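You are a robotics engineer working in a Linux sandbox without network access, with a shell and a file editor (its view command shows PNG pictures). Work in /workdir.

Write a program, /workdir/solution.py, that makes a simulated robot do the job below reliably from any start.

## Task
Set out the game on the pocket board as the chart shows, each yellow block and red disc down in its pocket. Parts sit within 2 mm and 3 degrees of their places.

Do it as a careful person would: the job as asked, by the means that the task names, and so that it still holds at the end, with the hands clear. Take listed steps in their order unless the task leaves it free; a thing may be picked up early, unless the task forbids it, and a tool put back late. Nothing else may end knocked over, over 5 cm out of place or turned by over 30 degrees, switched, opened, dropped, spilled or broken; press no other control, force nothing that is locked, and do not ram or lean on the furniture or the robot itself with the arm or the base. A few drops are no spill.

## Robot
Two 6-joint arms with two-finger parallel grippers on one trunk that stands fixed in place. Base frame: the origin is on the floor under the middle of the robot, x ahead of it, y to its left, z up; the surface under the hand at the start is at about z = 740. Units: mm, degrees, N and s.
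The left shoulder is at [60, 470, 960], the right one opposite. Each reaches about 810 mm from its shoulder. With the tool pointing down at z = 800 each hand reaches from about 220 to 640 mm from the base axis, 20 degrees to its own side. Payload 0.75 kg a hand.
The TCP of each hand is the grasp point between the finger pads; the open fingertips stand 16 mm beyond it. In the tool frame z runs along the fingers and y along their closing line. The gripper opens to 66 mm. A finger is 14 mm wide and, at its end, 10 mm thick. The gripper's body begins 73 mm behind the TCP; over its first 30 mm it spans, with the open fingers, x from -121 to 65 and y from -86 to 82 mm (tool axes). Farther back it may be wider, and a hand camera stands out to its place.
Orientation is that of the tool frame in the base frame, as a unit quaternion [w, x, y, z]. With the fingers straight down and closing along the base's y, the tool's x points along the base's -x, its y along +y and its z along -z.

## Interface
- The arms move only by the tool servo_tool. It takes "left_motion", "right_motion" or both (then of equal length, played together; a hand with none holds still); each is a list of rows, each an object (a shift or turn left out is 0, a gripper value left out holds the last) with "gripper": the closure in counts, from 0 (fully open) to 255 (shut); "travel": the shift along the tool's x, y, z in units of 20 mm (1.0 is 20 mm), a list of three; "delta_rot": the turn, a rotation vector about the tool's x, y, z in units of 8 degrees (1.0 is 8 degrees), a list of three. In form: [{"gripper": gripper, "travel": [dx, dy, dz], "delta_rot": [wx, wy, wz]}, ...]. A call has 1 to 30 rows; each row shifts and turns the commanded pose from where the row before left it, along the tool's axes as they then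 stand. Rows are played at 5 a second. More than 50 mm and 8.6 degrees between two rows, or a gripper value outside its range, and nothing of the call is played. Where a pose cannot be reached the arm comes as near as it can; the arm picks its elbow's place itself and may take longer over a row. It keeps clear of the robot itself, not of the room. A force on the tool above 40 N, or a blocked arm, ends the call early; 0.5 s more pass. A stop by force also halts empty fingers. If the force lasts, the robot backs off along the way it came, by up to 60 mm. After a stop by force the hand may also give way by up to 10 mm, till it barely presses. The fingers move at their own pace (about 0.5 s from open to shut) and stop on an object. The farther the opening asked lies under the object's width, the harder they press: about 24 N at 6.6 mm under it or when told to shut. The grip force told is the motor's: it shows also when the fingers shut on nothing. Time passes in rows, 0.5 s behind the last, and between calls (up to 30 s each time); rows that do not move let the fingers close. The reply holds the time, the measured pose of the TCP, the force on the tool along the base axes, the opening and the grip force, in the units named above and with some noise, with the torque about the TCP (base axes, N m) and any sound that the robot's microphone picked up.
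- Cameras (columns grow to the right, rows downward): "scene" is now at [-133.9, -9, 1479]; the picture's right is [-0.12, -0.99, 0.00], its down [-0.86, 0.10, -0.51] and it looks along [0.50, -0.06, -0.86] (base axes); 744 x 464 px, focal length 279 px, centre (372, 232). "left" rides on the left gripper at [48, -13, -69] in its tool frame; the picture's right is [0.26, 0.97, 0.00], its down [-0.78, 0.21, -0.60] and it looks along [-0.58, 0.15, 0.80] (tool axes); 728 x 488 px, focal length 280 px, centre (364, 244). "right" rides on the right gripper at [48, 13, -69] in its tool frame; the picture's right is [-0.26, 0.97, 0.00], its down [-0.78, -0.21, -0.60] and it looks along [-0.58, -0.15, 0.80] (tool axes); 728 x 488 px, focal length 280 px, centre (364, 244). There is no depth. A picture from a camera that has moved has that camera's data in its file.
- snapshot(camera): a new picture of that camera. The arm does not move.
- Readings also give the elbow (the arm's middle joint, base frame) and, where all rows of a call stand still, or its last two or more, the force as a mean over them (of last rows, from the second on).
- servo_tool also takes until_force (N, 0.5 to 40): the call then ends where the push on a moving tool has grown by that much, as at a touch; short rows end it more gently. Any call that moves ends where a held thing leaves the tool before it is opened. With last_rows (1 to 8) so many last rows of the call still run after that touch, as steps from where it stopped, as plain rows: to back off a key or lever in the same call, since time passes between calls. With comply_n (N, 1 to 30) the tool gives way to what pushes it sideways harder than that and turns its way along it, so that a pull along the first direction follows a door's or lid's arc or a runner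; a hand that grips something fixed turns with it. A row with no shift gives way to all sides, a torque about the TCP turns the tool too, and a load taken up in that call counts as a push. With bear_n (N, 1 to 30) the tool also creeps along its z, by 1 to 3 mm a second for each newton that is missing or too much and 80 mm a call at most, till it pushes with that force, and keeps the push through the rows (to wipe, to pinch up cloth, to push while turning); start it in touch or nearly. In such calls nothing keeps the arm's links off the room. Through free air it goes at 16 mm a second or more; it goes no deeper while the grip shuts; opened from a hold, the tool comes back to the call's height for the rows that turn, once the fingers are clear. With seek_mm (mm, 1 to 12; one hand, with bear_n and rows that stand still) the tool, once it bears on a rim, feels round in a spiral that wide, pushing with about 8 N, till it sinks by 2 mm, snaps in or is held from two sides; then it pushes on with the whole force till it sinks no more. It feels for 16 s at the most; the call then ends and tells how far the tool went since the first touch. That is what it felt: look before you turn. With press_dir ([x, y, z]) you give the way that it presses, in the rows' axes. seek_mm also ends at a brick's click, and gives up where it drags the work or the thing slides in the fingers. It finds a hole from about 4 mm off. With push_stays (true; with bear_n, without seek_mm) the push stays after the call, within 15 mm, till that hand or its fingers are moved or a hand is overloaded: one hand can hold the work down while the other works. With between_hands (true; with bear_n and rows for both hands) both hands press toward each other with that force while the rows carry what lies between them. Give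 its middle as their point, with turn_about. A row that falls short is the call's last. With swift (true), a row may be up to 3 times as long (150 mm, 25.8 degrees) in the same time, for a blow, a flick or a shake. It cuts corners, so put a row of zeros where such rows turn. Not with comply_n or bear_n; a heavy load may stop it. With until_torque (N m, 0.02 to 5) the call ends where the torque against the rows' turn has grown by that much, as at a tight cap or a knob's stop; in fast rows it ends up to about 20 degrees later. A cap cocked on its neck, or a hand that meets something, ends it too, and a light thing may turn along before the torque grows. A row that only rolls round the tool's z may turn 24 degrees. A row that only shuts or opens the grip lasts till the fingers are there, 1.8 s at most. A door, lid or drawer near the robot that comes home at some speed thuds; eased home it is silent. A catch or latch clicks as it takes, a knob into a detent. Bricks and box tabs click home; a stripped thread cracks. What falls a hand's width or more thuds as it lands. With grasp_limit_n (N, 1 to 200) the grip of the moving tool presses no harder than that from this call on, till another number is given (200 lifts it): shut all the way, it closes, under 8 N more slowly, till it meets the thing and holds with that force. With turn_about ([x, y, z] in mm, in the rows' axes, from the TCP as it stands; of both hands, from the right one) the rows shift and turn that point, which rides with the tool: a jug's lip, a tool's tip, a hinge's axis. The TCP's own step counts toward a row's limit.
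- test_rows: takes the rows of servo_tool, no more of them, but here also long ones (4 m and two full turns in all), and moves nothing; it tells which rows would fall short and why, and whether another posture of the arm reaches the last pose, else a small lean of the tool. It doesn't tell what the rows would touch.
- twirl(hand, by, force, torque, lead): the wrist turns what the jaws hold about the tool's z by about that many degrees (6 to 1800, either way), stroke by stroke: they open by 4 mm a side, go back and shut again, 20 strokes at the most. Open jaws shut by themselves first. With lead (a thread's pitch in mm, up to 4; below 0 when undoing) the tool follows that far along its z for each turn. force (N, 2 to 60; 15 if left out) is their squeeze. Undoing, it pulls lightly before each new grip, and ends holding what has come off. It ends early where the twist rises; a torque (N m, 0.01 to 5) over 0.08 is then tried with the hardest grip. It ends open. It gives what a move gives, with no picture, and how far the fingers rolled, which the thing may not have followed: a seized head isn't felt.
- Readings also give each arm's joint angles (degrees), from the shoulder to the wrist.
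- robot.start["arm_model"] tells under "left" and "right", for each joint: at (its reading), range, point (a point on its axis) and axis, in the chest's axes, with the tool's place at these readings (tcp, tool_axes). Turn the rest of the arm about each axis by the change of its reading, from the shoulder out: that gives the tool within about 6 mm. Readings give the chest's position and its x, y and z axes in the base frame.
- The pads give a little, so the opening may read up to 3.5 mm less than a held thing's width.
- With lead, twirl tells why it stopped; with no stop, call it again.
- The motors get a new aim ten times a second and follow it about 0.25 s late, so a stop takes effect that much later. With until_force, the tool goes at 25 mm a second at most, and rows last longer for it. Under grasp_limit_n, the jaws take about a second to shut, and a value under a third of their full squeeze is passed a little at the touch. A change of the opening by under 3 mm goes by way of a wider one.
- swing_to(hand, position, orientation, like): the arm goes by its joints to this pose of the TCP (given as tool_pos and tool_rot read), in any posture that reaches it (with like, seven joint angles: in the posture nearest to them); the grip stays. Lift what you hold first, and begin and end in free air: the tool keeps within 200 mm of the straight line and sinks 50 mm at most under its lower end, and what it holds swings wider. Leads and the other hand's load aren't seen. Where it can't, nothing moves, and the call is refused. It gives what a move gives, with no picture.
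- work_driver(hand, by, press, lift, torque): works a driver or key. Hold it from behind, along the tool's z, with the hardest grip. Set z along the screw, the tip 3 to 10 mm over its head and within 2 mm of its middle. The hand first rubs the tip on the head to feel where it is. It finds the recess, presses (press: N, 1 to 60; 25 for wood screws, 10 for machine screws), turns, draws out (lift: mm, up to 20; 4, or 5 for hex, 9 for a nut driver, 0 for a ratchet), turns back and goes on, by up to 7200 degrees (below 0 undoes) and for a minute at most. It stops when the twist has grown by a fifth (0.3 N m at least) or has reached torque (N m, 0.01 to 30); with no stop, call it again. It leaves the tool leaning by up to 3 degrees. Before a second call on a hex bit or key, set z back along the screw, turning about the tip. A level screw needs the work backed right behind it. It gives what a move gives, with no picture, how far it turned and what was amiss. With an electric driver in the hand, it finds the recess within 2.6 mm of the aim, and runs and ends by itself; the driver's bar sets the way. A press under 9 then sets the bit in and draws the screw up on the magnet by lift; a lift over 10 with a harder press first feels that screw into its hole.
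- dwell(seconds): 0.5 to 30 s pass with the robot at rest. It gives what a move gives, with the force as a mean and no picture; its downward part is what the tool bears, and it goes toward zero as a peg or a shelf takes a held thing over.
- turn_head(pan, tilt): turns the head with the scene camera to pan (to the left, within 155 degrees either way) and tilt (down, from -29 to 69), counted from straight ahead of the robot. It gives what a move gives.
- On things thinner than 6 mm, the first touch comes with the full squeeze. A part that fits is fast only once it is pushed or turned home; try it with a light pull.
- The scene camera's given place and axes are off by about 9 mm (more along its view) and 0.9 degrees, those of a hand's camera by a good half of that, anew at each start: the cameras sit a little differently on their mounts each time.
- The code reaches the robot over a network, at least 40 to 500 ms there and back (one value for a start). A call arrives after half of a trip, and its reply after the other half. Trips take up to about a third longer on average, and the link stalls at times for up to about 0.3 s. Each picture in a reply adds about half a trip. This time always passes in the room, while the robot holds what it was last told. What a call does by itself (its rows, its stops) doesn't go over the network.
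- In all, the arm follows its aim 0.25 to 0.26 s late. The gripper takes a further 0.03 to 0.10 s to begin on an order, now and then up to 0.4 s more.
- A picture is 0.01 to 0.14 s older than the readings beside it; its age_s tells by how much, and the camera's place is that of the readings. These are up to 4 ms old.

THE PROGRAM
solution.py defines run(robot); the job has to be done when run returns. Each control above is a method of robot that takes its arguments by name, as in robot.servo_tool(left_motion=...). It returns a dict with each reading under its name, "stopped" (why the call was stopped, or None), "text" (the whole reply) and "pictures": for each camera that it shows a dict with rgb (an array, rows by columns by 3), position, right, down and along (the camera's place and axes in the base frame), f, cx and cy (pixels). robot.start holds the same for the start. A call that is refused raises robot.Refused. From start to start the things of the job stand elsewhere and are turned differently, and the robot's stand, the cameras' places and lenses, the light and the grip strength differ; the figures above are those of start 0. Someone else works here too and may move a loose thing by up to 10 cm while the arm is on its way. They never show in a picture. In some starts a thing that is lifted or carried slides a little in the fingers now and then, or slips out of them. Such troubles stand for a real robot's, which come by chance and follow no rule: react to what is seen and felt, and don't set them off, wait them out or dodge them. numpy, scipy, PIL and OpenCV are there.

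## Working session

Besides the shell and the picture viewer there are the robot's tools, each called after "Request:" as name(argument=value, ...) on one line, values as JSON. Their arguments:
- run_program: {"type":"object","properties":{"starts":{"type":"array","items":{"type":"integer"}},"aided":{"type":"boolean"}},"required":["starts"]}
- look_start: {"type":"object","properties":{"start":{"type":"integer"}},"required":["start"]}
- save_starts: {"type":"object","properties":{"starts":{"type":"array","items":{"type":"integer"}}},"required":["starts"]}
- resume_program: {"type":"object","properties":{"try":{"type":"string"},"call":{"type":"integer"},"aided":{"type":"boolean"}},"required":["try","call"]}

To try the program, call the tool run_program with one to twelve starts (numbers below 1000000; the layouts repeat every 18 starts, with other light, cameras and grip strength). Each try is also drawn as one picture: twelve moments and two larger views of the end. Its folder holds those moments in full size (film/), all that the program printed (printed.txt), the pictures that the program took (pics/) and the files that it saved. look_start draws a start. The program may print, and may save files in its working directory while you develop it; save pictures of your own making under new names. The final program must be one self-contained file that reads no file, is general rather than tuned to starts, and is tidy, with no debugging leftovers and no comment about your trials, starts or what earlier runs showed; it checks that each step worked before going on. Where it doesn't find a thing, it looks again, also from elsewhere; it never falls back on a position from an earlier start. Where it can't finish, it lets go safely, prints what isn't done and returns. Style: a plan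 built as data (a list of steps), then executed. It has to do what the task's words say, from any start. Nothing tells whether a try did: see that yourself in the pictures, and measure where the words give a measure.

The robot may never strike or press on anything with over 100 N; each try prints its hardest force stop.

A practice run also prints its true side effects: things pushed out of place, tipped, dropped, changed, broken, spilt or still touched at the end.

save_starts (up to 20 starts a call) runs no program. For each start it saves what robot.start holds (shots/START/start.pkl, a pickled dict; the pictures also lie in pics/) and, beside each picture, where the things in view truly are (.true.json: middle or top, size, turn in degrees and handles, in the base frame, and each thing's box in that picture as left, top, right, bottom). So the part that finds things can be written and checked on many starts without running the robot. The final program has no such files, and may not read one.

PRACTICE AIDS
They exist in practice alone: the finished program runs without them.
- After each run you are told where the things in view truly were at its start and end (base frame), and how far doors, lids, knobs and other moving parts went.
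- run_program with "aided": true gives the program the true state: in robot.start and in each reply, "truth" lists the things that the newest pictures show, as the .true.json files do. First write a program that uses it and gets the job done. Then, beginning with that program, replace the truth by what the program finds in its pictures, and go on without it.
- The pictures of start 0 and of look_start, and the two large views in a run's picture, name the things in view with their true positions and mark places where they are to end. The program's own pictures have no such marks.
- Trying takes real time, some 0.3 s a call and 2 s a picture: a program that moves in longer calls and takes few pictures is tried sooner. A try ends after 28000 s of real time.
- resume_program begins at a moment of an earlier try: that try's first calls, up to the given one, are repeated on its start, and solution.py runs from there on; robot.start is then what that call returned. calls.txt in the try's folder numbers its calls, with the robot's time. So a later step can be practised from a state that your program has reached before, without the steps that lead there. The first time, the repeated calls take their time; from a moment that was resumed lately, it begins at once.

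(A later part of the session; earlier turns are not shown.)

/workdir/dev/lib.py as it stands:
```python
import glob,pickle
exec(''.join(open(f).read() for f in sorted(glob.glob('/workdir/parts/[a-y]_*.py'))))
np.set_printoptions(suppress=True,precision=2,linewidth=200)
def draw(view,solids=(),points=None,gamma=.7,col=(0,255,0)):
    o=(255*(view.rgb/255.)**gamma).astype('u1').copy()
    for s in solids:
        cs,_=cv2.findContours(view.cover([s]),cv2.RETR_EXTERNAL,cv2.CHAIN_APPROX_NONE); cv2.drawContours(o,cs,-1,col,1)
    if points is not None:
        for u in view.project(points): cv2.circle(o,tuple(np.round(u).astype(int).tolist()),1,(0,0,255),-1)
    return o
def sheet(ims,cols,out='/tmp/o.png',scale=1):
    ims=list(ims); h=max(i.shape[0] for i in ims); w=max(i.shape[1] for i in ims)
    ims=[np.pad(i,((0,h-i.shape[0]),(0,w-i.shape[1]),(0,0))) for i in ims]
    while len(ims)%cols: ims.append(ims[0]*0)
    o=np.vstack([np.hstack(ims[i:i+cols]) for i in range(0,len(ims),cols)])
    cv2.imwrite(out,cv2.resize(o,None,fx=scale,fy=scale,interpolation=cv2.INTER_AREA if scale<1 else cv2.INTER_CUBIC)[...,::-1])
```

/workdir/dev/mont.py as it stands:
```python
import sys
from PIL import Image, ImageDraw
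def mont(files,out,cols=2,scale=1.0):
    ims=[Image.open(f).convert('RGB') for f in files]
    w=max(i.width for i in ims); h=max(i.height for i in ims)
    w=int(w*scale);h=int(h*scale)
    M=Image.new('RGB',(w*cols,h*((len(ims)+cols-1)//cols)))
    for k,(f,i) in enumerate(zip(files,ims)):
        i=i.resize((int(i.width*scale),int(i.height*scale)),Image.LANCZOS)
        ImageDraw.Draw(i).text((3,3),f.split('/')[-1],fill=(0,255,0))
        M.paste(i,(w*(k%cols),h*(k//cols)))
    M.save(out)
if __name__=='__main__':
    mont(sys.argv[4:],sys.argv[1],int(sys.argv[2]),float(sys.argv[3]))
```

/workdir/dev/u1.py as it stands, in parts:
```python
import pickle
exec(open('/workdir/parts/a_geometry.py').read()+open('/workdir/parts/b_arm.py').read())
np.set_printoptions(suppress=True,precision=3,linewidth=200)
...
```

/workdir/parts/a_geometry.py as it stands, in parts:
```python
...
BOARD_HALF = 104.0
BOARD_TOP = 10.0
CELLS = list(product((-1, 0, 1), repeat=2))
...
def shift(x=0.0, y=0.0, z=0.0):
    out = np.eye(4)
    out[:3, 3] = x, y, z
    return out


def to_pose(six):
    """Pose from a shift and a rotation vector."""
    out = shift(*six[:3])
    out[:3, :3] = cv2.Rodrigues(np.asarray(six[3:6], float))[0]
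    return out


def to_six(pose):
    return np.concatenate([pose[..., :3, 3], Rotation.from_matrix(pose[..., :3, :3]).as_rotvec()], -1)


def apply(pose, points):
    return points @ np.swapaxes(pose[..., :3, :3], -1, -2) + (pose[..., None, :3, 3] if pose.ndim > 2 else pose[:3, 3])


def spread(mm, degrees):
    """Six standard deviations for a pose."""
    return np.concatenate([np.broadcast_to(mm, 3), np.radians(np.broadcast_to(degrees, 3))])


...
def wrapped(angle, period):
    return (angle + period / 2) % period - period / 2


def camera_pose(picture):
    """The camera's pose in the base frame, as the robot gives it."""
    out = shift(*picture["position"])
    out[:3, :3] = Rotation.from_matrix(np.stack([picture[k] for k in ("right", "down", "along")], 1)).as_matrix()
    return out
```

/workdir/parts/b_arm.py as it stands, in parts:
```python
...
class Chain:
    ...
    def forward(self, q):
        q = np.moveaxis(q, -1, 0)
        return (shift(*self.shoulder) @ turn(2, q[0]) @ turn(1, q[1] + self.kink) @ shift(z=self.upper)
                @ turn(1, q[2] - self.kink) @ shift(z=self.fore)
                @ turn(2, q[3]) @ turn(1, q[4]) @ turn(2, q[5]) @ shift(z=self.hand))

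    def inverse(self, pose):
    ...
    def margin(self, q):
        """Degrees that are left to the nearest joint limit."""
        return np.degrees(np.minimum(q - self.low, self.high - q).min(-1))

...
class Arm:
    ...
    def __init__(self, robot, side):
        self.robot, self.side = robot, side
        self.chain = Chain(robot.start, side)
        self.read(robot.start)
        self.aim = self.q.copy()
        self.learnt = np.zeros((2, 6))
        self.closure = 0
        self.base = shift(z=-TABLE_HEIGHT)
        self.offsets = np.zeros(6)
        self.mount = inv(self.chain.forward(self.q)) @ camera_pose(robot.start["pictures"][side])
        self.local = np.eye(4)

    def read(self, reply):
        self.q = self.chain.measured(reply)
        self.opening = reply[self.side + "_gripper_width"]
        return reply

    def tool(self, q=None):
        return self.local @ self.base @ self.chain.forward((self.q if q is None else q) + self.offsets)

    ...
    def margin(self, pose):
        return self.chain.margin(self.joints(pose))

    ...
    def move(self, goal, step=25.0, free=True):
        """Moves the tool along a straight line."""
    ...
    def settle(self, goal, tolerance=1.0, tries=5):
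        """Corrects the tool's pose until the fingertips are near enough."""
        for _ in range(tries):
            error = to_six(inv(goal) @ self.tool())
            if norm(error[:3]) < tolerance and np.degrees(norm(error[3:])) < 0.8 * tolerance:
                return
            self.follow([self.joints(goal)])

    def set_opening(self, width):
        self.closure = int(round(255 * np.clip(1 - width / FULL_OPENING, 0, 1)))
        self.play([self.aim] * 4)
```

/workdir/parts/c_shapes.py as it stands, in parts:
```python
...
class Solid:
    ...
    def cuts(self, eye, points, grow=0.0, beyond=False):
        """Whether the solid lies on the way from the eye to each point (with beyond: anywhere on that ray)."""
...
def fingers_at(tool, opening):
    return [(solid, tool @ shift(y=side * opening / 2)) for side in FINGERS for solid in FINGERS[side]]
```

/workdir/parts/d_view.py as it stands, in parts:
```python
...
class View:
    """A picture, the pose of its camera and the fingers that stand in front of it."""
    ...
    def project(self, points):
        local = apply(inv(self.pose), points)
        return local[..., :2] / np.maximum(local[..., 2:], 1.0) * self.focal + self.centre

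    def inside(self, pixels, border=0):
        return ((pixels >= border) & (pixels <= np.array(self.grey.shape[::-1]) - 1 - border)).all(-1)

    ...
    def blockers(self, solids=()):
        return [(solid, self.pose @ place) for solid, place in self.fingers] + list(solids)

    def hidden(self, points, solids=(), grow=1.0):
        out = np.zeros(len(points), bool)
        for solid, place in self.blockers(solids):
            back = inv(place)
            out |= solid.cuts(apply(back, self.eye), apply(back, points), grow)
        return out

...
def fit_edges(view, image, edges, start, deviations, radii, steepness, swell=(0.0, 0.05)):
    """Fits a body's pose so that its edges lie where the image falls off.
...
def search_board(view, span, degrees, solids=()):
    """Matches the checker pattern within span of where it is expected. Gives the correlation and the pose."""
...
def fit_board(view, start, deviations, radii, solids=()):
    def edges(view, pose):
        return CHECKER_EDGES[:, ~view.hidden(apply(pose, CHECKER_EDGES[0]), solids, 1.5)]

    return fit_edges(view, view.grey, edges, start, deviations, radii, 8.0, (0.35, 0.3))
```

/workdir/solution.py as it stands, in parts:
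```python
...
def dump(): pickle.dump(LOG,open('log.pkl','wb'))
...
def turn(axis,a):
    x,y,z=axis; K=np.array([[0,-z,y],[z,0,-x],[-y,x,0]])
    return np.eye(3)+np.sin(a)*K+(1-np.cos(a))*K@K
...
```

View /tmp/o.png

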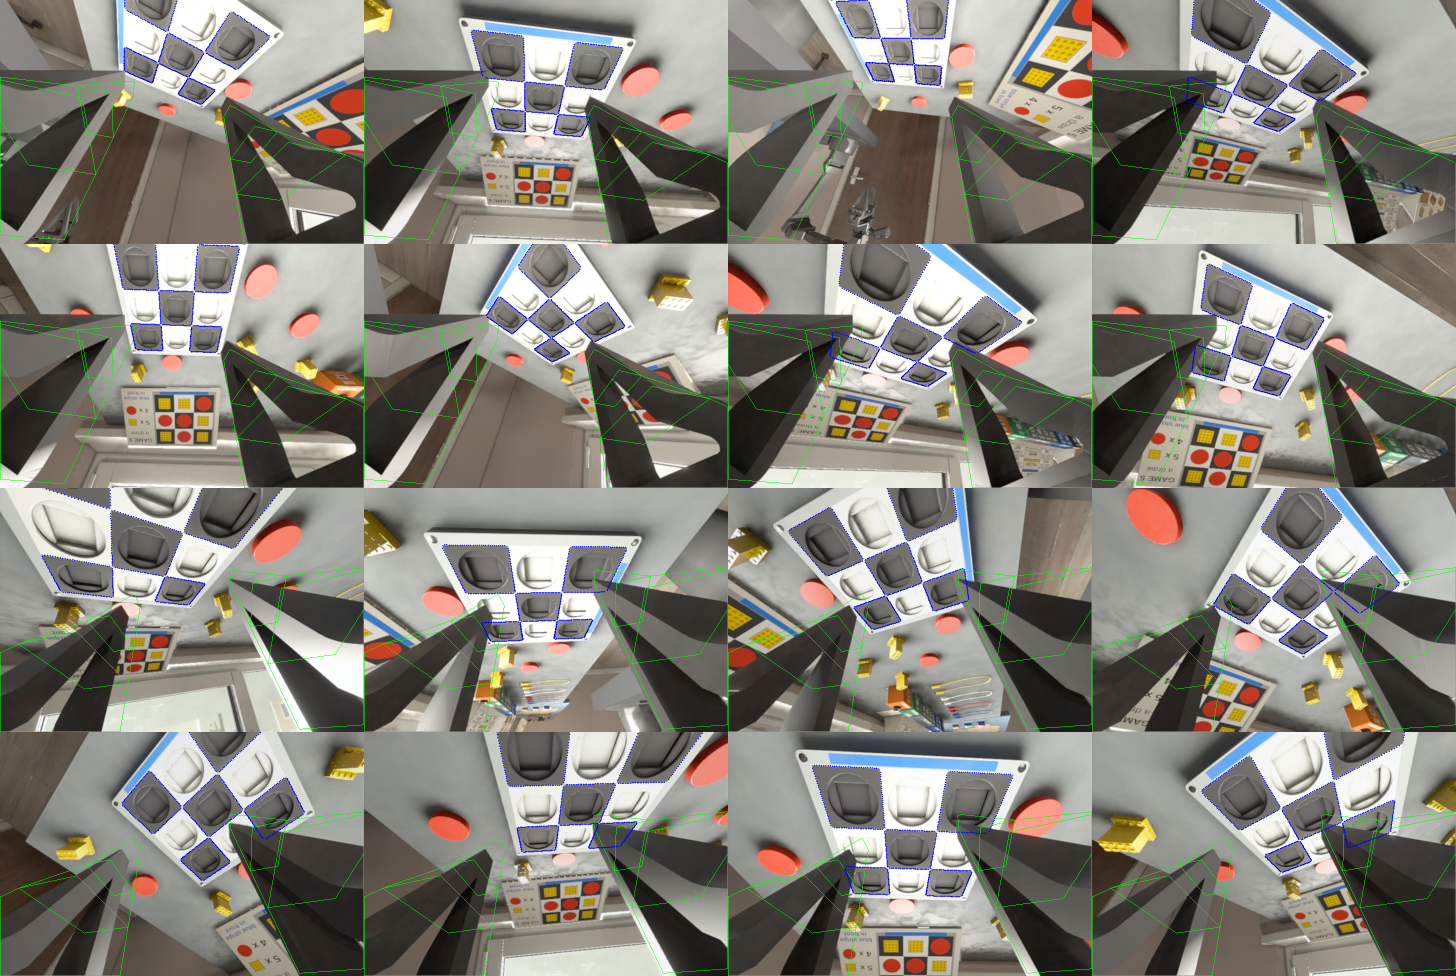

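```bash
cd /workdir/parts; cat > e_calib.py <<'EOF'

# ---------------------------------------------------------------- hand-eye calibration

def hand_pose(heading, lean, sideways=0.0):
    """Fingers down, the camera on the side away from the heading, and the tips leaning toward the heading."""
    return turn(2, heading) @ turn(0, sideways) @ turn(1, np.pi - lean)


class Hand(Arm):
    """An arm that learns from pictures of the board where its fingers and its camera truly are."""

    def __init__(self, robot, side):
        super().__init__(robot, side)
        self.given_mount = inv(self.chain.forward(self.q)) @ camera_pose(robot.start["pictures"][side])
        self.mount = self.given_mount
        self.sightings = []

    def look(self):
        picture = self.robot.snapshot(camera=self.side)["pictures"][self.side]
        self.q = self.chain.inverse(camera_pose(picture) @ inv(self.given_mount))
        return View(picture, self.tool() @ self.mount, fingers_at(self.tool(), self.opening))

    def sight_board(self):
        """Looks for the board and, if it shows well, refits the arm's model. Gives the view, or None."""
        view = self.look()
        score, pose = search_board(view, 60, 10)
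        fit = fit_board(view, pose, spread(20, 6), (14, 8, 4, 2, 2))
        if score < 0.4 or fit.agreeing < 200 or fit.share < 0.6:
            return None
        view.pose = inv(fit.pose) @ view.pose
        covariance = inv(fit.information) + np.diag(spread(0.2, 0.06) ** 2)
        self.sightings.append((self.q, view.pose, np.linalg.cholesky(inv(covariance)).T))
        self.refit()
        return view

    def refit(self):
        """Least squares for the arm's stand, its joints' zeros and the camera's mount."""
        joints, cameras, weights = map(np.array, zip(*self.sightings))
        stand = self.base @ shift(*self.chain.shoulder)
        if len(joints) == 1:
            self.first_stand = stand
        deviations = np.r_[spread(30, 1.5), np.radians([1, 1.5, 1.5, 3, 3, 3]), spread(6, 0.4)]

        def model(x):
            x = x * deviations
            base = self.first_stand @ to_pose(x[:6]) @ shift(*-self.chain.shoulder)
            return base, x[6:12], shift(*x[12:15]) @ self.given_mount @ to_pose(np.r_[0, 0, 0, x[15:]])

        def misses(x):
            base, offsets, mount = model(x)
            boards = to_six(base @ self.chain.forward(joints + offsets) @ mount @ inv(cameras))
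            return np.r_[(weights @ boards[..., None]).ravel(), x]

        result = least_squares(misses, np.zeros(18), loss="soft_l1", f_scale=2.0)
        self.base, self.offsets, self.mount = model(result.x)
        self.result, self.deviations = result, deviations

    def aimed_at(self, turns, point, distance):
        """Tool poses with these turns from which the camera sees the point clear of the fingers."""
        spot = apply(self.mount, distance * np.array([0, -0.37, 0.93]))
        poses = turns.copy()
        poses[..., :3, 3] = point - turns[..., :3, :3] @ spot
        return poses

    def board_viewpoints(self, count):
        """Joint angles that show the board, as different from one another as can be."""
        turns = hand_pose(*np.radians(list(product(range(0, 360, 15), range(-30, 46, 15), (-15, 0, 15)))).T)
        poses = self.aimed_at(turns, np.array([0, 0, BOARD_TOP]), 220)
        poses = poses[self.margin(poses) > 6]
        joints = self.joints(poses)
        scaled = joints * [1, 1, 1, 1, 1, 0.3]
        gaps = np.min([norm(scaled - q * [1, 1, 1, 1, 1, 0.3], axis=1) for q, _, _ in self.sightings], 0)
        chosen = []
        for _ in range(count):
            chosen.append(gaps.argmax())
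            gaps = np.minimum(gaps, norm(scaled - scaled[chosen[-1]], axis=1))
        return poses[sorted(chosen, key=lambda k: joints[k, 5])]

EOF
python3 - <<'EOF'
s=open('/workdir/parts/b_arm.py').read()
s=s.replace('''        self.mount = inv(self.chain.forward(self.q)) @ camera_pose(robot.start["pictures"][side])\n''','')
open('/workdir/parts/b_arm.py','w').write(s)
EOF
cat > /workdir/dev/devlog.py <<'EOF'

# ---- development only
import pickle as _pickle, traceback as _tb
_LOG = []
_TXT = open('notes.txt', 'w')
np.set_printoptions(suppress=True, precision=2, linewidth=220)


def note(*a):
    print(*a, file=_TXT, flush=True)


def keep(tag, **kw):
    _LOG.append(dict(tag=tag, call=_Robot.calls, **kw))


class _Robot:
    calls = 0

    def __init__(self, robot):
        self._r = robot
        self.start = robot.start
        self.Refused = robot.Refused
        self.last = robot.start
        self.truth = robot.start.get('truth')
        keep('start', reply=robot.start)

    def __getattr__(self, name):
        def call(**kw):
            r = getattr(self._r, name)(**kw)
            _Robot.calls += 1
            if 'time_s' in r:
                self.last = r
            if r.get('pictures'):
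                self.truth = r.get('truth')
            keep(name, kw={k: v for k, v in kw.items() if 'motion' not in k}, reply={k: v for k, v in r.items() if k != 'text' or r.get('stopped') or 'time_s' not in r or 'sound' in r['text'] or 'hear' in r['text']})
            return r
        return call


_inner = run


def run(robot):
    try:
        _inner(_Robot(robot))
    except Exception:
        note(_tb.format_exc())
        print(_tb.format_exc()[-600:])
    finally:
        _pickle.dump(_LOG, open('log.pkl', 'wb'))
EOF
cat > /workdir/dev/x1.py <<'EOF'

def run(robot):
    board = np.array([330, -100, 740.])
    hands = {s: Hand(robot, s) for s in ('left', 'right')}
    for h in hands.values():
        h.base = shift(*-board)
    hands['left'].move(shift(300 - 330, 400 + 100, 310) @ hand_pose(0, 0))
    h = hands['right']
    h.move(h.aimed_at(hand_pose(0.5, 0.1), np.array([0, 0, 10]), 260))
    h.sight_board()
    for T in h.board_viewpoints(7):
        h.move(T)
        v = h.sight_board()
        note('cal', v is not None, np.degrees(h.q), 'err', to_six(inv(T) @ h.tool()) / spread(1, 1), 'learnt', np.degrees(h.learnt).ravel())
        J = h.result.jac
        note('   mount', (h.result.x * h.deviations)[12:15], '+-', (np.sqrt(np.diag(inv(J.T @ J))) * h.deviations)[12:15], 'rms', h.result.fun[:-18].std(), np.degrees(h.offsets))

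    def snap(tag):
        v = h.look()
        keep('view', what=tag, pose=v.pose, tool=h.tool(), opening=h.opening, mount=h.mount, q=h.q)
        note(tag, _Robot.calls, [(t['name'][:5], np.array(t['centre']) - board, t['yaw'], t['tilt']) for t in robot.truth if norm((t['centre'] - board - h.tool()[:3, 3])[:2]) < 25])
        return v

    def state(tag, goal):
        r = robot.last
        note(tag, 't', r['time_s'], 'err', h.tool()[:3, 3] - goal[:3, 3], to_six(h.tool() @ inv(goal))[3:] * 57.3, 'F', r['right_force'], 'w', h.opening, r['right_finger_force'], 'lead', np.degrees(h.aim - h.q))

    jobs = [(DISC, (388, -244), 0, (0, 0), 0.6, 0.0), (BLOCK, (458, -331), -166, (1, -1), np.radians(14), 0.0),
            (BLOCK, (309, -227), None, (-1, -1), 0, 0.0), (DISC, (230, -310), 0, (0, -1), 0.8, -0.2)]
    for kind, xy, yaw, cell, heading, lean in jobs:
        if yaw is None:
            yaw = [t['yaw'] for t in robot.truth + robot.start['truth'] if norm(np.array(t['centre'][:2]) - xy) < 10][0]
            heading = wrapped(np.radians(yaw + 90), np.pi)
        if lean < 0:
            heading = np.pi - 0.5; lean = 0.25
        P = shift(xy[0] - 330, xy[1] + 100) @ turn(2, np.radians(yaw))
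        grasp = shift(*P[:3, 3]) @ shift(z=8 if kind is DISC else 22) @ hand_pose(heading, lean) @ shift(-3, 0, -12)
        h.set_opening(66 if kind is DISC else 50)
        h.move(shift(z=90) @ grasp); h.move(shift(z=45) @ grasp); state('hover', shift(z=45) @ grasp)
        snap('hover')
        h.move(shift(z=8) @ grasp, step=12); state('near', shift(z=8) @ grasp)
        h.settle(shift(z=8) @ grasp, 1.2); state('near', shift(z=8) @ grasp)
        h.move(grasp, step=4); state('down', grasp)
        h.settle(grasp, 1.2); state('down', grasp)
        snap('open')
        h.set_opening(0); state('shut', grasp)
        G = inv(h.tool()) @ P
        snap('shut')
        h.move(shift(z=60) @ h.tool(), step=12)
        snap('lifted')
        opts = [shift(cell[0] * 62, cell[1] * 62) @ turn(2, a) @ inv(G) for a in np.arange(4) * np.pi / 2]
        goal = min(opts, key=lambda T: abs(h.joints(T)[5]))
        h.move(shift(z=65) @ goal)
        h.move(shift(z=18) @ goal, step=12); state('over', shift(z=18) @ goal)
        for _ in range(3):
            h.settle(shift(z=18) @ goal, 0.4, 1); state('over', shift(z=18) @ goal)
        snap('over')
        for z in (12, 8, 5, 2, -1):
            h.move(shift(z=z) @ goal, step=2, free=z > 9); state(f'z{z}', shift(z=z) @ goal)
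            if z == 5: snap('z5')
        snap('pressed')
        h.set_opening(h.opening + 10); state('opened', goal)
        snap('opened')
        h.move(shift(z=50) @ h.tool(), step=10)
        snap('left')
        h.move(shift(z=40) @ h.tool())
EOF
cat > /workdir/dev/build.sh <<'EOF'
#!/bin/bash
# usage: build.sh main.py [nolog]
cd /workdir
cat parts/[a-y]_*.py $1 > solution.py
[ -z "$2" ] && cat dev/devlog.py >> solution.py
python3 -m py_compile solution.py && wc -l solution.py
rm -rf __pycache__
EOF
chmod +x /workdir/dev/build.sh; /workdir/dev/build.sh dev/x1.py
```

```text
682 solution.py
```

Request:
run_program(starts=[0], aided=true)

```text
start 0: the program ran to its end; ended at 81 s after 30 calls; force stops 1, the hardest at 43 N; side effects: none; picture: runs/007_start0/film.png
truly, at the start (base frame, mm): glued block middle [458.0, -331.0, 759.0], turned -166.0 degrees; thick disc middle [388.0, -244.0, 746.0], turned 50.0 degrees; glued block middle [381.0, 162.0, 759.0], turned 64.0 degrees; glued block middle [487.0, -113.0, 759.0], turned 36.0 degrees; thick disc middle [230.0, -310.0, 746.0], turned 17.0 degrees; thick disc middle [477.0, 95.0, 746.0], turned -68.0 degrees; thick disc middle [301.0, 117.0, 746.0], turned 173.0 degrees; glued block middle [309.0, -227.0, 759.0], turned 87.0 degrees; glued block middle [396.0, 43.0, 759.0], turned -17.0 degrees; game chart middle [646.0, -114.0, 786.0], turned -88.0 degrees; yellow plug middle [381.0, 335.0, 746.0], turned -90.0 degrees; yellow lead middle [271.0, 365.0, 743.0]; yellow plug middle [381.0, 395.0, 746.0], turned -90.0 degrees
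truly, at the end (base frame, mm): glued block middle [458.0, -331.0, 759.0], turned -166.0 degrees; thick disc middle [388.0, -244.0, 746.0], turned 50.0 degrees; glued block middle [381.0, 162.0, 759.0], turned 64.0 degrees; glued block middle [487.0, -113.0, 759.0], turned 36.0 degrees; thick disc middle [230.0, -310.0, 746.0], turned 17.0 degrees; thick disc middle [477.0, 95.0, 746.0], turned -68.0 degrees; thick disc middle [301.0, 117.0, 746.0], turned 173.0 degrees; glued block middle [309.0, -227.0, 759.0], turned 87.0 degrees; glued block middle [396.0, 43.0, 759.0], turned -17.0 degrees; game chart middle [646.0, -114.0, 786.0], turned -88.0 degrees; yellow lead middle [271.0, 365.0, 743.0]; yellow plug middle [381.0, 395.0, 746.0], turned -90.0 degrees; yellow plug middle [381.0, 335.0, 746.0], turned -90.0 degrees
sp, 1.2); state('down', grasp)
    ~~~~~~~~^^^^^^^^^^^^
  File "solution.py", line 234, in settle
    self.follow([self.joints(goal)])
    ~~~~~~~~~~~^^^^^^^^^^^^^^^^^^^^^
  File "solution.py", line 207, in follow
    self.play(aims + aims[-1:])
    ~~~~~~~~~^^^^^^^^^^^^^^^^^^
  File "solution.py", line 194, in play
    raise Trouble(f"the {self.side} arm was stopped: {reply['stopped']}")
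<run_path>.Trouble: the right arm was stopped: stopped in row 2 (right hand): the force on the tool passed its limit at 43 N (the readings are from after the stop); the commanded pose is now the measured one
```

```bash
cd /workdir; head -40 runs/007_start0/notes.txt; python3 dev/mont.py /tmp/o.png 3 0.66 runs/007_start0/pics/0[0-9][1-9]_right.png runs/007_start0/pics/0[1-9]0_right.png
```

```text
cal True [  19.14   23.02  119.15   64.46   53.79 -153.43] err [ 2.7  -0.33  1.05  0.75  0.01 -0.79] learnt [-0.1   0.    0.    0.31  0.2   0.15 -0.16 -0.17 -0.   -0.17  0.    0.  ]
   mount [ 2.95  0.76 -1.37] +- [2.31 3.24 5.18] rms 0.05273293787613824 [-0.26  0.19  0.05 -1.53  1.38 -1.44]
cal True [  30.7    62.51   37.96   33.89  108.93 -130.61] err [ 0.23 -2.03 -2.1   0.04  0.44 -0.04] learnt [-0.1   0.   -0.29  0.16  0.2   0.15 -0.16  0.12 -0.   -0.17  0.35 -0.09]
   mount [ 0.6   2.17 -1.06] +- [0.8  0.84 1.15] rms 0.2809953540491236 [ 0.12 -0.47 -0.   -1.47  1.36 -0.34]
cal True [  72.49    8.49  124.82  -48.3    34.63 -117.22] err [ 1.1   2.88  1.37 -0.64 -0.14  0.05] learnt [-0.1  -0.06 -0.29  0.3  -0.29  0.1  -0.13  0.12  0.18 -0.17  0.35 -0.09]
   mount [ 0.17  2.03 -1.82] +- [0.4  0.54 0.52] rms 0.37560381825118905 [ 0.12 -0.52 -0.02 -1.43  1.4  -0.35]
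cal True [ 72.3   44.98  62.04 -25.69  93.12 -77.56] err [ 4.79 -0.01  0.62 -0.21  0.55  0.34] learnt [-0.1  -0.06 -0.17  0.3  -0.29  0.1  -0.13  0.05  0.18  0.26  0.07 -0.19]
   mount [ 0.18  1.94 -1.81] +- [0.36 0.5  0.35] rms 0.3880528434313439 [ 0.11 -0.5   0.   -1.44  1.38 -0.38]
cal True [ 35.98   7.1  126.56  50.98  30.27 121.58] err [ 3.23  2.84 -0.58 -0.33  0.61  0.5 ] learnt [-0.09 -0.   -0.17  0.3   0.05  0.1  -0.13  0.05  0.21 -0.05  0.07 -0.29]
   mount [ 0.15  2.04 -1.86] +- [0.31 0.48 0.32] rms 0.3869753042110712 [ 0.12 -0.48 -0.01 -1.43  1.39 -0.36]
cal True [ 85.37  15.88 130.24 -71.71  43.85 130.89] err [ 1.92 -2.53  2.74  0.54 -0.19 -0.01] learnt [-0.09 -0.   -0.17  0.41 -0.14  0.1  -0.04 -0.19  0.13 -0.05  0.07 -0.54]
   mount [ 0.12  2.   -1.94] +- [0.27 0.48 0.31] rms 0.5919315322615948 [ 0.12 -0.38 -0.04 -1.42  1.4  -0.34]
cal True [ 67.31  58.45  35.53 -18.19 108.13 140.43] err [-1.86  5.11 -0.92 -0.4  -0.01  0.16] learnt [ 0.1  -0.   -0.01  0.41 -0.14  0.36 -0.04 -0.1   0.13  0.31  0.1  -0.54]
   mount [ 0.13  2.09 -2.08] +- [0.25 0.47 0.29] rms 0.6311404922436195 [ 0.11 -0.46 -0.02 -1.42  1.42 -0.36]
hover t 73.5 err [-0.41  0.97  0.09] [ 0.43 -0.07 -0.31] F [1.0, 0.9, 1.4] w 66.0 0.0 lead [-0.03  0.59  0.28 -0.21 -0.09 -0.16]
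hover 24 [('thick', array([  58., -144.,    6.]), 50.0, 0)]
near t 75.5 err [-0.26  0.45  0.44] [0.05 0.29 0.19] F [1.8, -0.2, 1.5] w 66.0 0.0 lead [ 0.12  0.51  0.53 -0.4  -0.58  0.24]
near t 75.5 err [-0.26  0.45  0.44] [0.05 0.29 0.19] F [1.8, -0.2, 1.5] w 66.0 0.0 lead [ 0.12  0.51  0.53 -0.4  -0.58  0.24]
down t 77.1 err [0.21 0.93 6.31] [ 0.05 -0.    0.84] F [-4.9, -3.8, 17.3] w 65.9 0.2 lead [ 0.02  1.35  0.64 -0.37 -1.43  0.93]
Traceback (most recent call last):
  File "solution.py", line 677, in run
    _inner(_Robot(robot))
    ~~~~~~^^^^^^^^^^^^^^^
  File "solution.py", line 609, in run
    h.settle(grasp, 1.2); state('down', grasp)
    ~~~~~~~~^^^^^^^^^^^^
  File "solution.py", line 234, in settle
    self.follow([self.joints(goal)])
    ~~~~~~~~~~~^^^^^^^^^^^^^^^^^^^^^
  File "solution.py", line 207, in follow
    self.play(aims + aims[-1:])
    ~~~~~~~~~^^^^^^^^^^^^^^^^^^
  File "solution.py", line 194, in play
    raise Trouble(f"the {self.side} arm was stopped: {reply['stopped']}")
<run_path>.Trouble: the right arm was stopped: stopped in row 2 (right hand): the force on the tool passed its limit at 43 N (the readings are from after the stop); the commanded pose is now the measured one
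Traceback (most recent call last):
  File "/workdir/dev/mont.py", line 14, in <module>
    mont(sys.argv[4:],sys.argv[1],int(sys.argv[2]),float(sys.argv[3]))
    ~~~~^^^^^^^^^^^^^^^^^^^^^^^^^^^^^^^^^^^^^^^^^^^^^^^^^^^^^^^^^^^^^^
  File "/workdir/dev/mont.py", line 4, in mont
    ims=[Image.open(f).convert('RGB') for f in files]
         ~~~~~~~~~~^^^
FileNotFoundError: [Errno 2] No such file or directory: 'runs/007_start0/pics/0[1-9]0_right.png'
```

View /tmp/o.png

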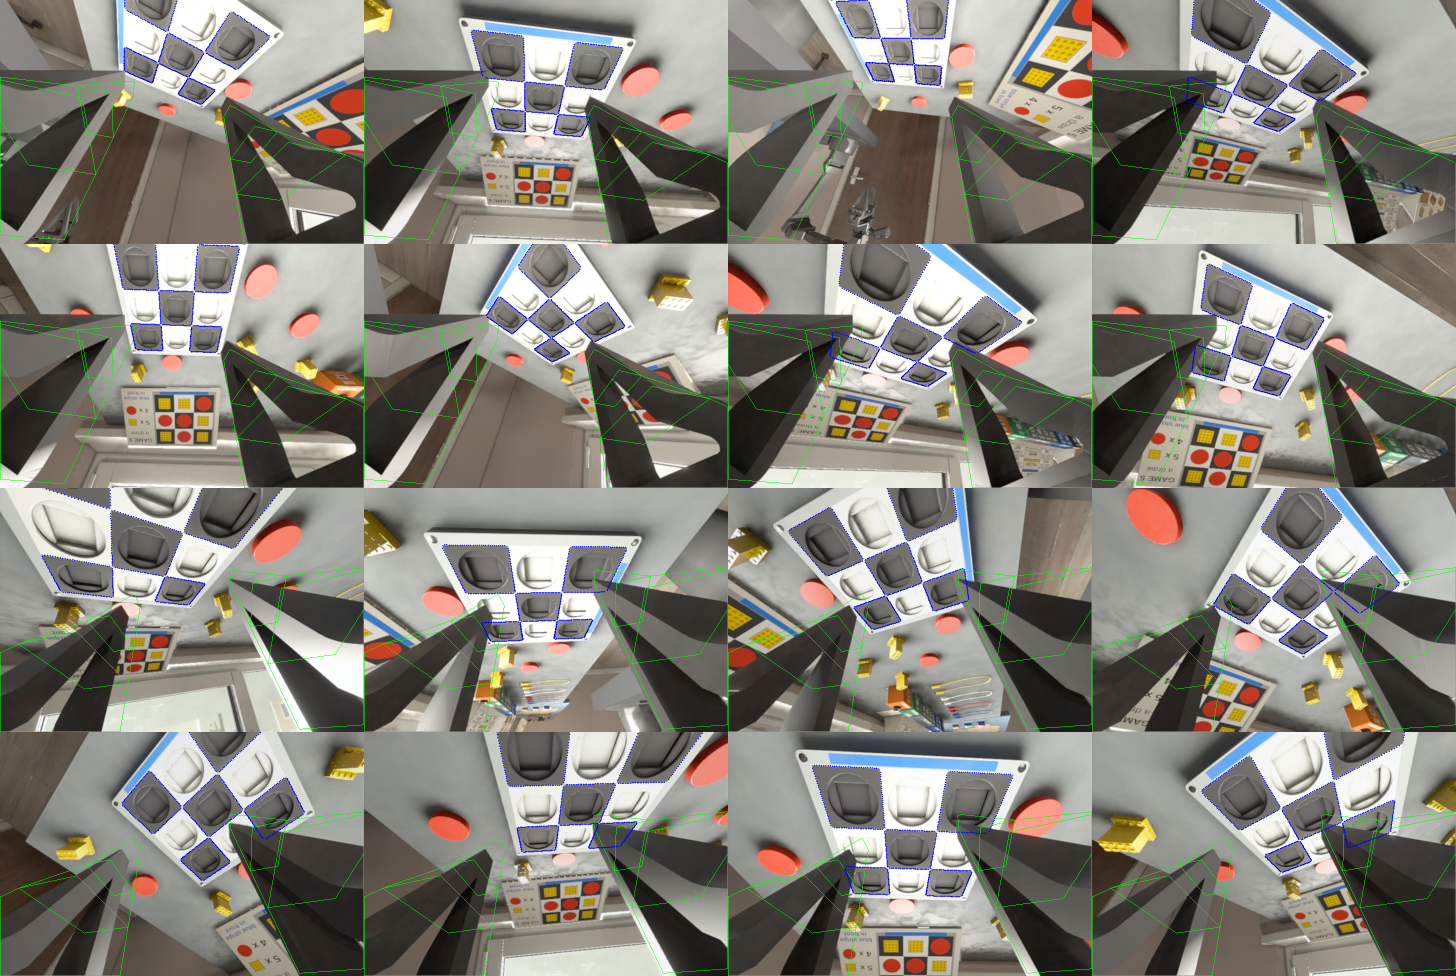

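```bash
cd /workdir; ls runs/007_start0/film runs/007_start0/pics | grep -v json; cat > dev/u3.py <<'EOF'
exec(open('/workdir/dev/lib.py').read())
L=pickle.load(open('/workdir/runs/007_start0/log.pkl','rb'))
ims=[]
for i,d in enumerate(L):
    if d['tag']=='view':
        p=L[i-1]['reply']['pictures']['right']; v=View(p,d['pose'],fingers_at(d['tool'],d['opening']))
        print(d['tool'])
        ims.append(draw(v,v.blockers([(DISC.parts[0],shift(58,-144)),(box(104,104,0,10),np.eye(4))]),CHECKER_EDGES[0]))
g=shift(58,-144,8)@hand_pose(.6,0)@shift(-3,0,-12)
print(apply(g,np.array([[x,y,16] for x in(-3,4,11) for y in(33,43,-33,-43)])))
sheet(ims,1,scale=2)
EOF
python3 dev/u3.py
```

```text
runs/007_start0/film:
00_0s.png
01_7s.png
02_15s.png
03_24s.png
04_29s.png
05_42s.png
06_48s.png
07_56s.png
08_62s.png
09_71s.png
10_77s.png
11_81s.png

runs/007_start0/pics:
000_left.png
000_right.png
000_scene.png
004_right.png
008_right.png
011_right.png
014_right.png
016_right.png
021_right.png
024_right.png
027_right.png
033_right.png
[[  -0.83   -0.56    0.     60.09]
 [  -0.56    0.83    0.01 -141.91]
 [  -0.01    0.01   -1.     65.27]
 [   0.      0.      0.      1.  ]]
[[  44.32 -113.38    4.  ]
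 [  38.67 -105.12    4.  ]
 [  81.59 -167.85    4.  ]
 [  87.23 -176.1     4.  ]
 [  38.54 -117.33    4.  ]
 [  32.9  -109.08    4.  ]
 [  75.81 -171.8     4.  ]
 [  81.45 -180.05    4.  ]
 [  32.76 -121.28    4.  ]
 [  27.12 -113.03    4.  ]
 [  70.03 -175.75    4.  ]
 [  75.68 -184.01    4.  ]]
```

View /tmp/o.png

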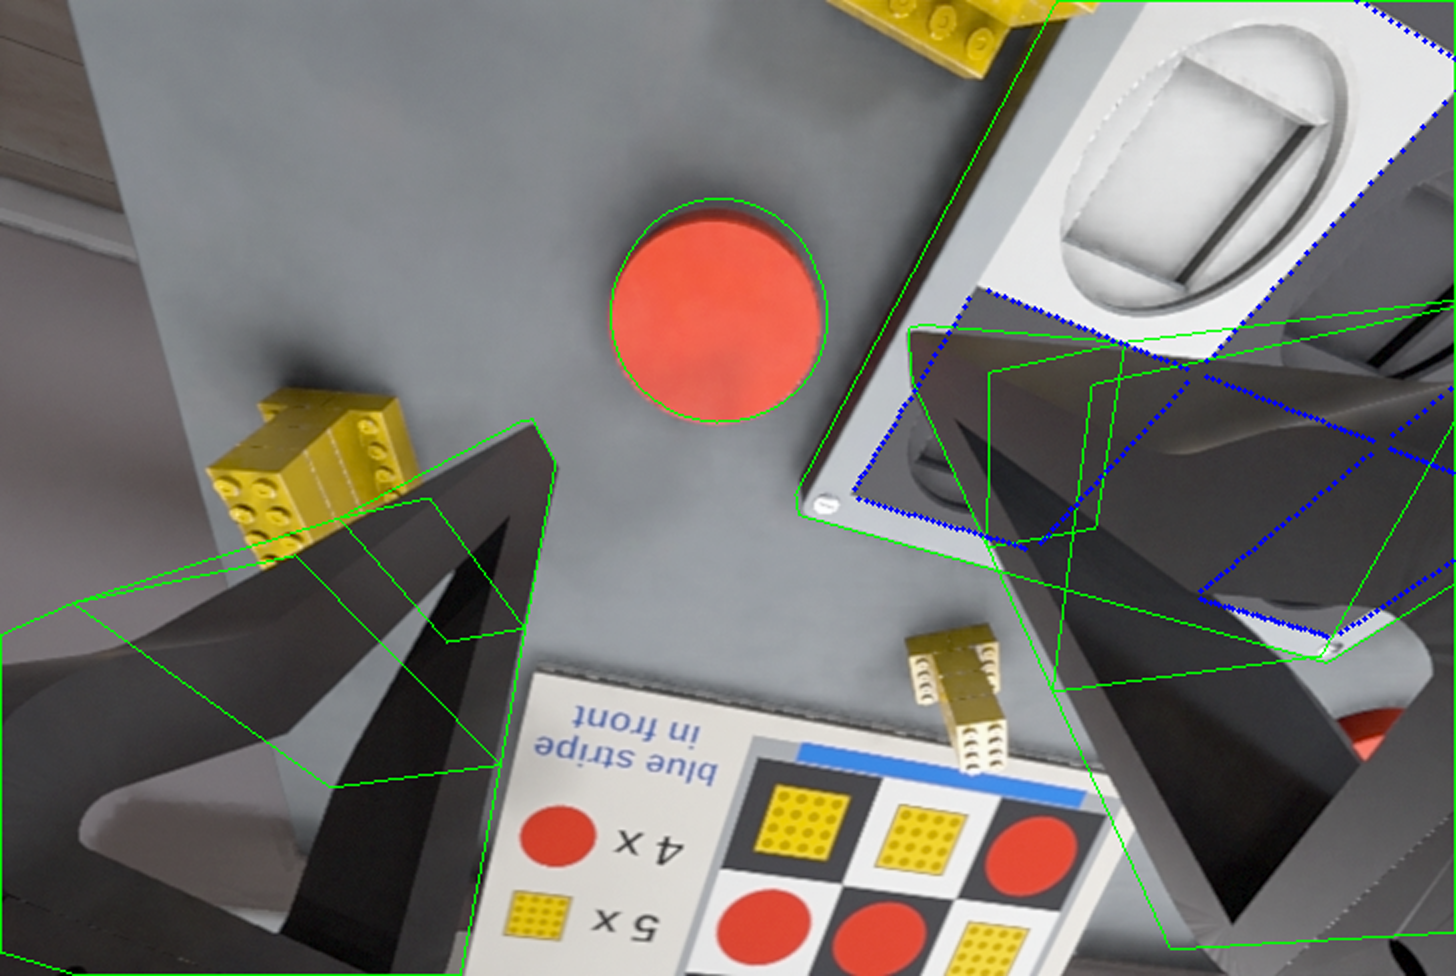

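View /workdir/runs/007_start0/film.png

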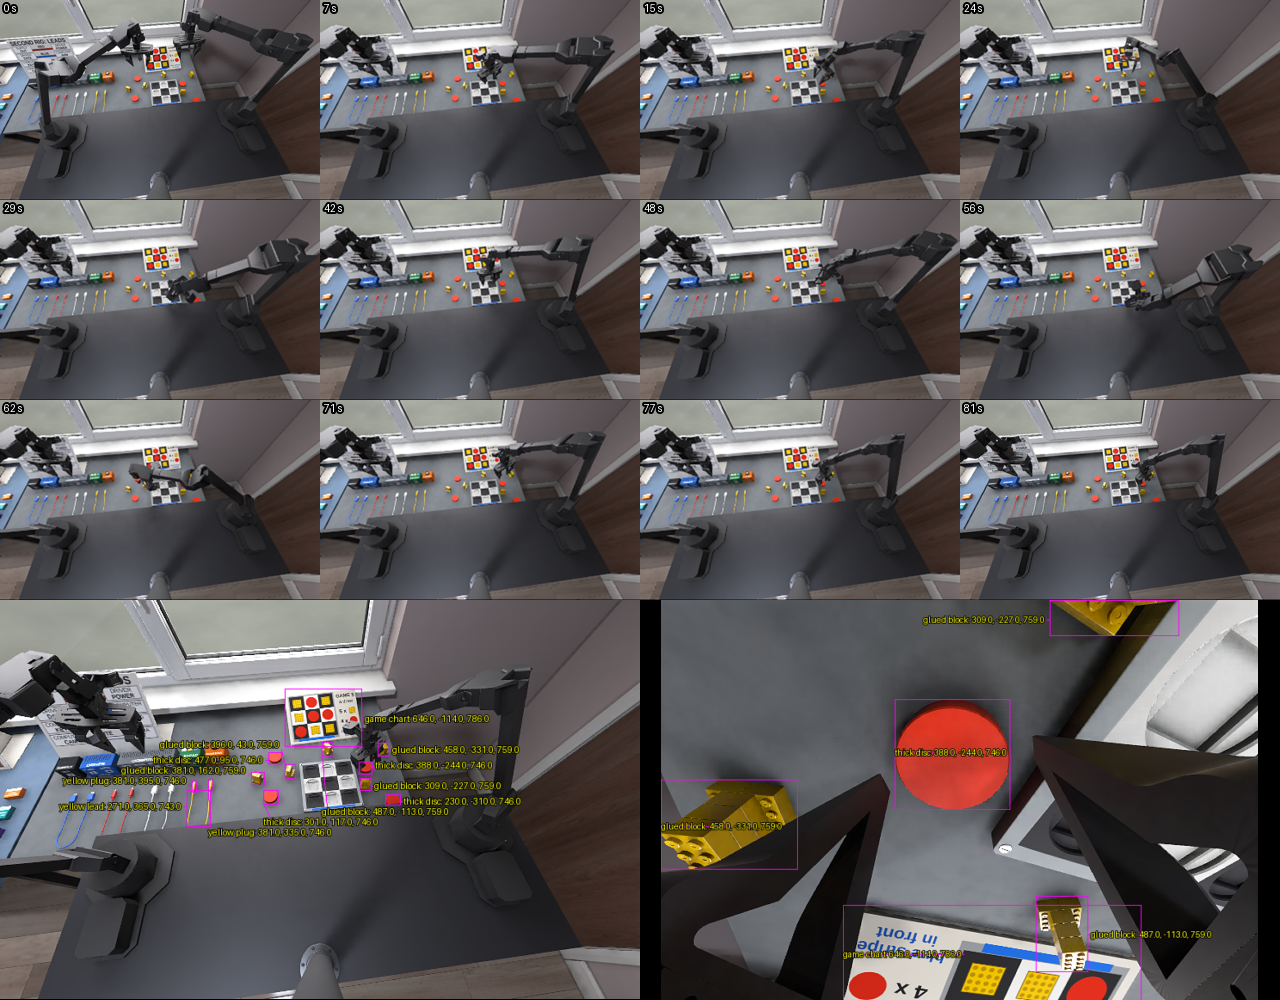

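```bash
cd /workdir/parts; cat > f_pieces.py <<'EOF'

# ---------------------------------------------------------------- pieces in pictures

def colour_maps(view, white):
    """How red and how yellow each pixel is; grey of any brightness gives zero."""
    r, g, b = np.moveaxis(cv2.GaussianBlur(view.rgb, (0, 0), 0.7) / white, -1, 0)
    return {"red": r - g - np.maximum(g - b - 0.25 * (r - b), 0) * 2, "yellow": np.minimum(r, g) - b - np.maximum(r - g - 0.3 * (r - b), 0)}


def outline(kind, others=()):
    """The edges that part a piece of this kind from its background."""
    def edges(view, pose):
        eye, found = apply(inv(pose), view.eye), []
        for part in kind.parts:
            rays = part.points - eye
            keep = (rays * part.first).sum(1) * (rays * part.second).sum(1) < 0
            points, outward = part.points[keep], (part.first + part.second)[keep]
            clear = ~view.hidden(apply(pose, points), others)
            for other in kind.parts + kind.studs:
                if other is not part:
                    clear &= ~other.cuts(eye, points + 0.3 * outward, 0.2, beyond=True)
            found.append(np.array([points, part.tangents[keep], -outward])[:, clear] * np.array([1, 1, -1])[:, None, None])
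        return np.concatenate(found, 1)
    return edges

EOF
cd /workdir; cat > dev/u4.py <<'EOF'
exec(open('/workdir/dev/lib.py').read())
L=pickle.load(open('/workdir/runs/007_start0/log.pkl','rb'))
class R: start=L[0]['reply']
h=Hand(R,'right'); h.base=shift(-330,100,-740)
views=[]
for d in L:
    if d['tag']=='snapshot':
        R.snapshot=lambda camera:d['reply']
        v=h.sight_board()
        if v: views.append(v)
print(len(views),h.base)
T={(t['name'],tuple(t['centre'])):t for d in L if d['tag'] in('snapshot','start') for t in d['reply'].get('truth',[])}
ims=[]
for t in T.values():
    if t['name'] not in('thick disc','glued block'): continue
    kind=DISC if t['name']=='thick disc' else BLOCK
    P=shift(t['centre'][0]-330,t['centre'][1]+100,-3)@turn(2,np.radians(t['yaw'])+(np.pi/2 if kind is BLOCK else 0))
    infos=[]
    for v in views:
        c=apply(P,np.array([[0,0,10.]]))
        if not v.inside(v.project(c),40).all() or v.hidden(c,(),12).any() or norm(c-v.eye)>330: continue
        m=colour_maps(v,np.ones(3))[kind.colour]
        f=fit_edges(v,m,outline(kind),P,spread(5,(.01,.01,5)),(8,5,3,2,2),6)
        e=to_six(inv(P)@f.pose)
        print(kind.name,P[:2,3],'d',round(norm(c-v.eye)),f.sought,f.agreeing,f.pose[:3,3]-[*P[:2,3],0],round(np.degrees(e[5]),1))
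        infos.append((f.information,e))
        u=np.clip(v.project(c)[0].astype(int)-60,0,[608,368]); o=cv2.resize((255*(v.rgb/255)**.8).astype('u1')[u[1]:u[1]+120,u[0]:u[0]+120],None,fx=2,fy=2,interpolation=cv2.INTER_CUBIC)
        for p in (v.project(apply(f.pose,outline(kind)(v,f.pose)[0]))-u+.5)*2-.5: cv2.circle(o,tuple(np.round(p).astype(int).tolist()),0,(0,0,255),-1)
        ims.append(o)
    if len(infos)>1:
        A=sum(i[:3,:3] for i,e in infos); x=np.linalg.solve(A,sum(i[:3,:3]@e[:3] for i,e in infos)); print('    joint',apply(P,x)-[*P[:2,3],0])
sheet(ims[:30],6)
EOF
python3 dev/u4.py
```

```text
8 [[   1.     -0.      0.01 -335.65]
 [   0.      1.      0.     99.08]
 [  -0.01   -0.      1.   -741.88]
 [   0.      0.      0.      1.  ]]
disc [  58. -144.] d 305 214 203 [ 3.99 -0.59 -4.42] -0.2
disc [  58. -144.] d 291 214 159 [ 6.56 -1.37 -4.34] -0.1
    joint [ 3.24  0.01 -3.02]
block [157. -13.] d 226 112 60 [ 4.56  2.64 -4.75] 0.1
disc [-100. -210.] d 276 214 209 [ 2.87 -0.13 -3.7 ] -0.0
block [ -21. -127.] d 271 158 73 [ 4.36 -1.43 -5.91] -0.1
block [ -21. -127.] d 242 158 99 [ 1.24 -0.57 -4.01] -0.7
block [ -21. -127.] d 287 149 97 [ 3.18 -3.1  -2.02] 1.6
block [ -21. -127.] d 221 131 44 [-0.21  0.16 -0.65] 3.5
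block [ -21. -127.] d 326 143 67 [ 2.81 -5.47  3.24] 1.2
    joint [ 2.9  -0.93 -2.27]
block [ 66. 143.] d 264 124 91 [ 1.13  3.47 -4.92] 0.3
```

View /tmp/o.png

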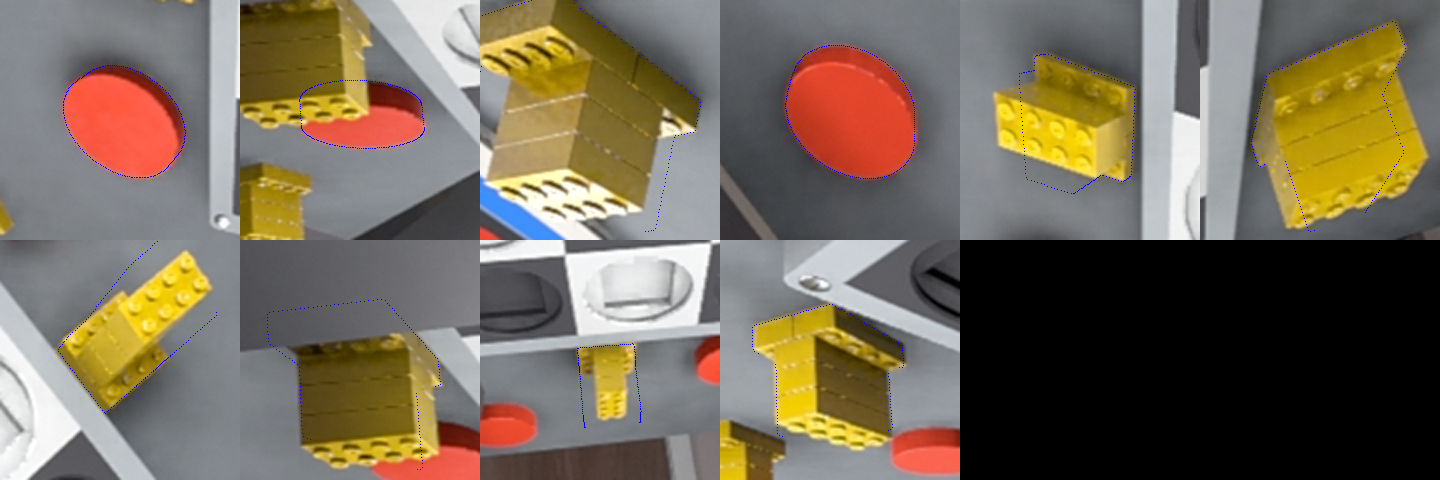

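```bash
cd /workdir; sed -i 's/^BOARD_TOP = 10.0/BOARD_TOP = 14.0/' parts/a_geometry.py; sed -i "s/+(np.pi\/2 if kind is BLOCK else 0)//; s/t\['centre'\]\[0\]-330,t\['centre'\]\[1\]+100,-3/t['centre'][0]-327,t['centre'][1]+100,0/; s/project(c),40/project(c),25/; s/>330/>400/" dev/u4.py; python3 dev/u4.py
```

```text
8 [[   1.     -0.      0.01 -335.65]
 [   0.      1.      0.     99.08]
 [  -0.01   -0.      1.   -737.87]
 [   0.      0.      0.      1.  ]]
block [ 131. -231.] d 384 140 140 [ 4.21 -4.29 -3.37] 0.1
disc [  61. -144.] d 307 214 203 [ 1.08 -0.66 -0.58] -0.2
disc [  61. -144.] d 294 214 159 [ 4.24 -1.64 -0.62] -0.1
disc [  61. -144.] d 350 214 180 [ 0.93 -3.39 -0.71] -0.2
    joint [0.18 0.02 1.04]
block [ 54. 262.] d 369 125 120 [-2.86  6.42 -0.85] 2.7
block [160. -13.] d 346 155 155 [ 3.27 -0.33 -1.27] -0.7
block [160. -13.] d 227 113 105 [ 1.46  2.37 -0.57] 0.6
block [160. -13.] d 366 126 115 [ 2.59 -0.44  1.03] -3.2
    joint [-0.08 -0.24  1.22]
disc [ -97. -210.] d 336 214 214 [-2.14 -1.12  0.03] -0.5
disc [ -97. -210.] d 355 214 208 [-0.01 -2.04 -0.15] 0.4
disc [ -97. -210.] d 275 214 209 [-0.12 -0.12  0.32] -0.0
    joint [0.43 0.23 1.27]
block [ -18. -127.] d 273 157 142 [ 1.37 -1.64 -2.51] 0.0
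block [ -18. -127.] d 240 131 131 [-1.88 -0.72 -0.11] 0.0
block [ -18. -127.] d 288 157 130 [ 0.26 -5.04 -0.66] 1.4
block [ -18. -127.] d 224 132 79 [ 4.06 -2.05 -0.59] 0.9
block [ -18. -127.] d 326 164 110 [-0.02 -6.16  6.74] 2.0
    joint [ 0.37 -0.    1.99]
block [ 69. 143.] d 263 124 120 [-2.8   4.36 -1.84] -0.7
```

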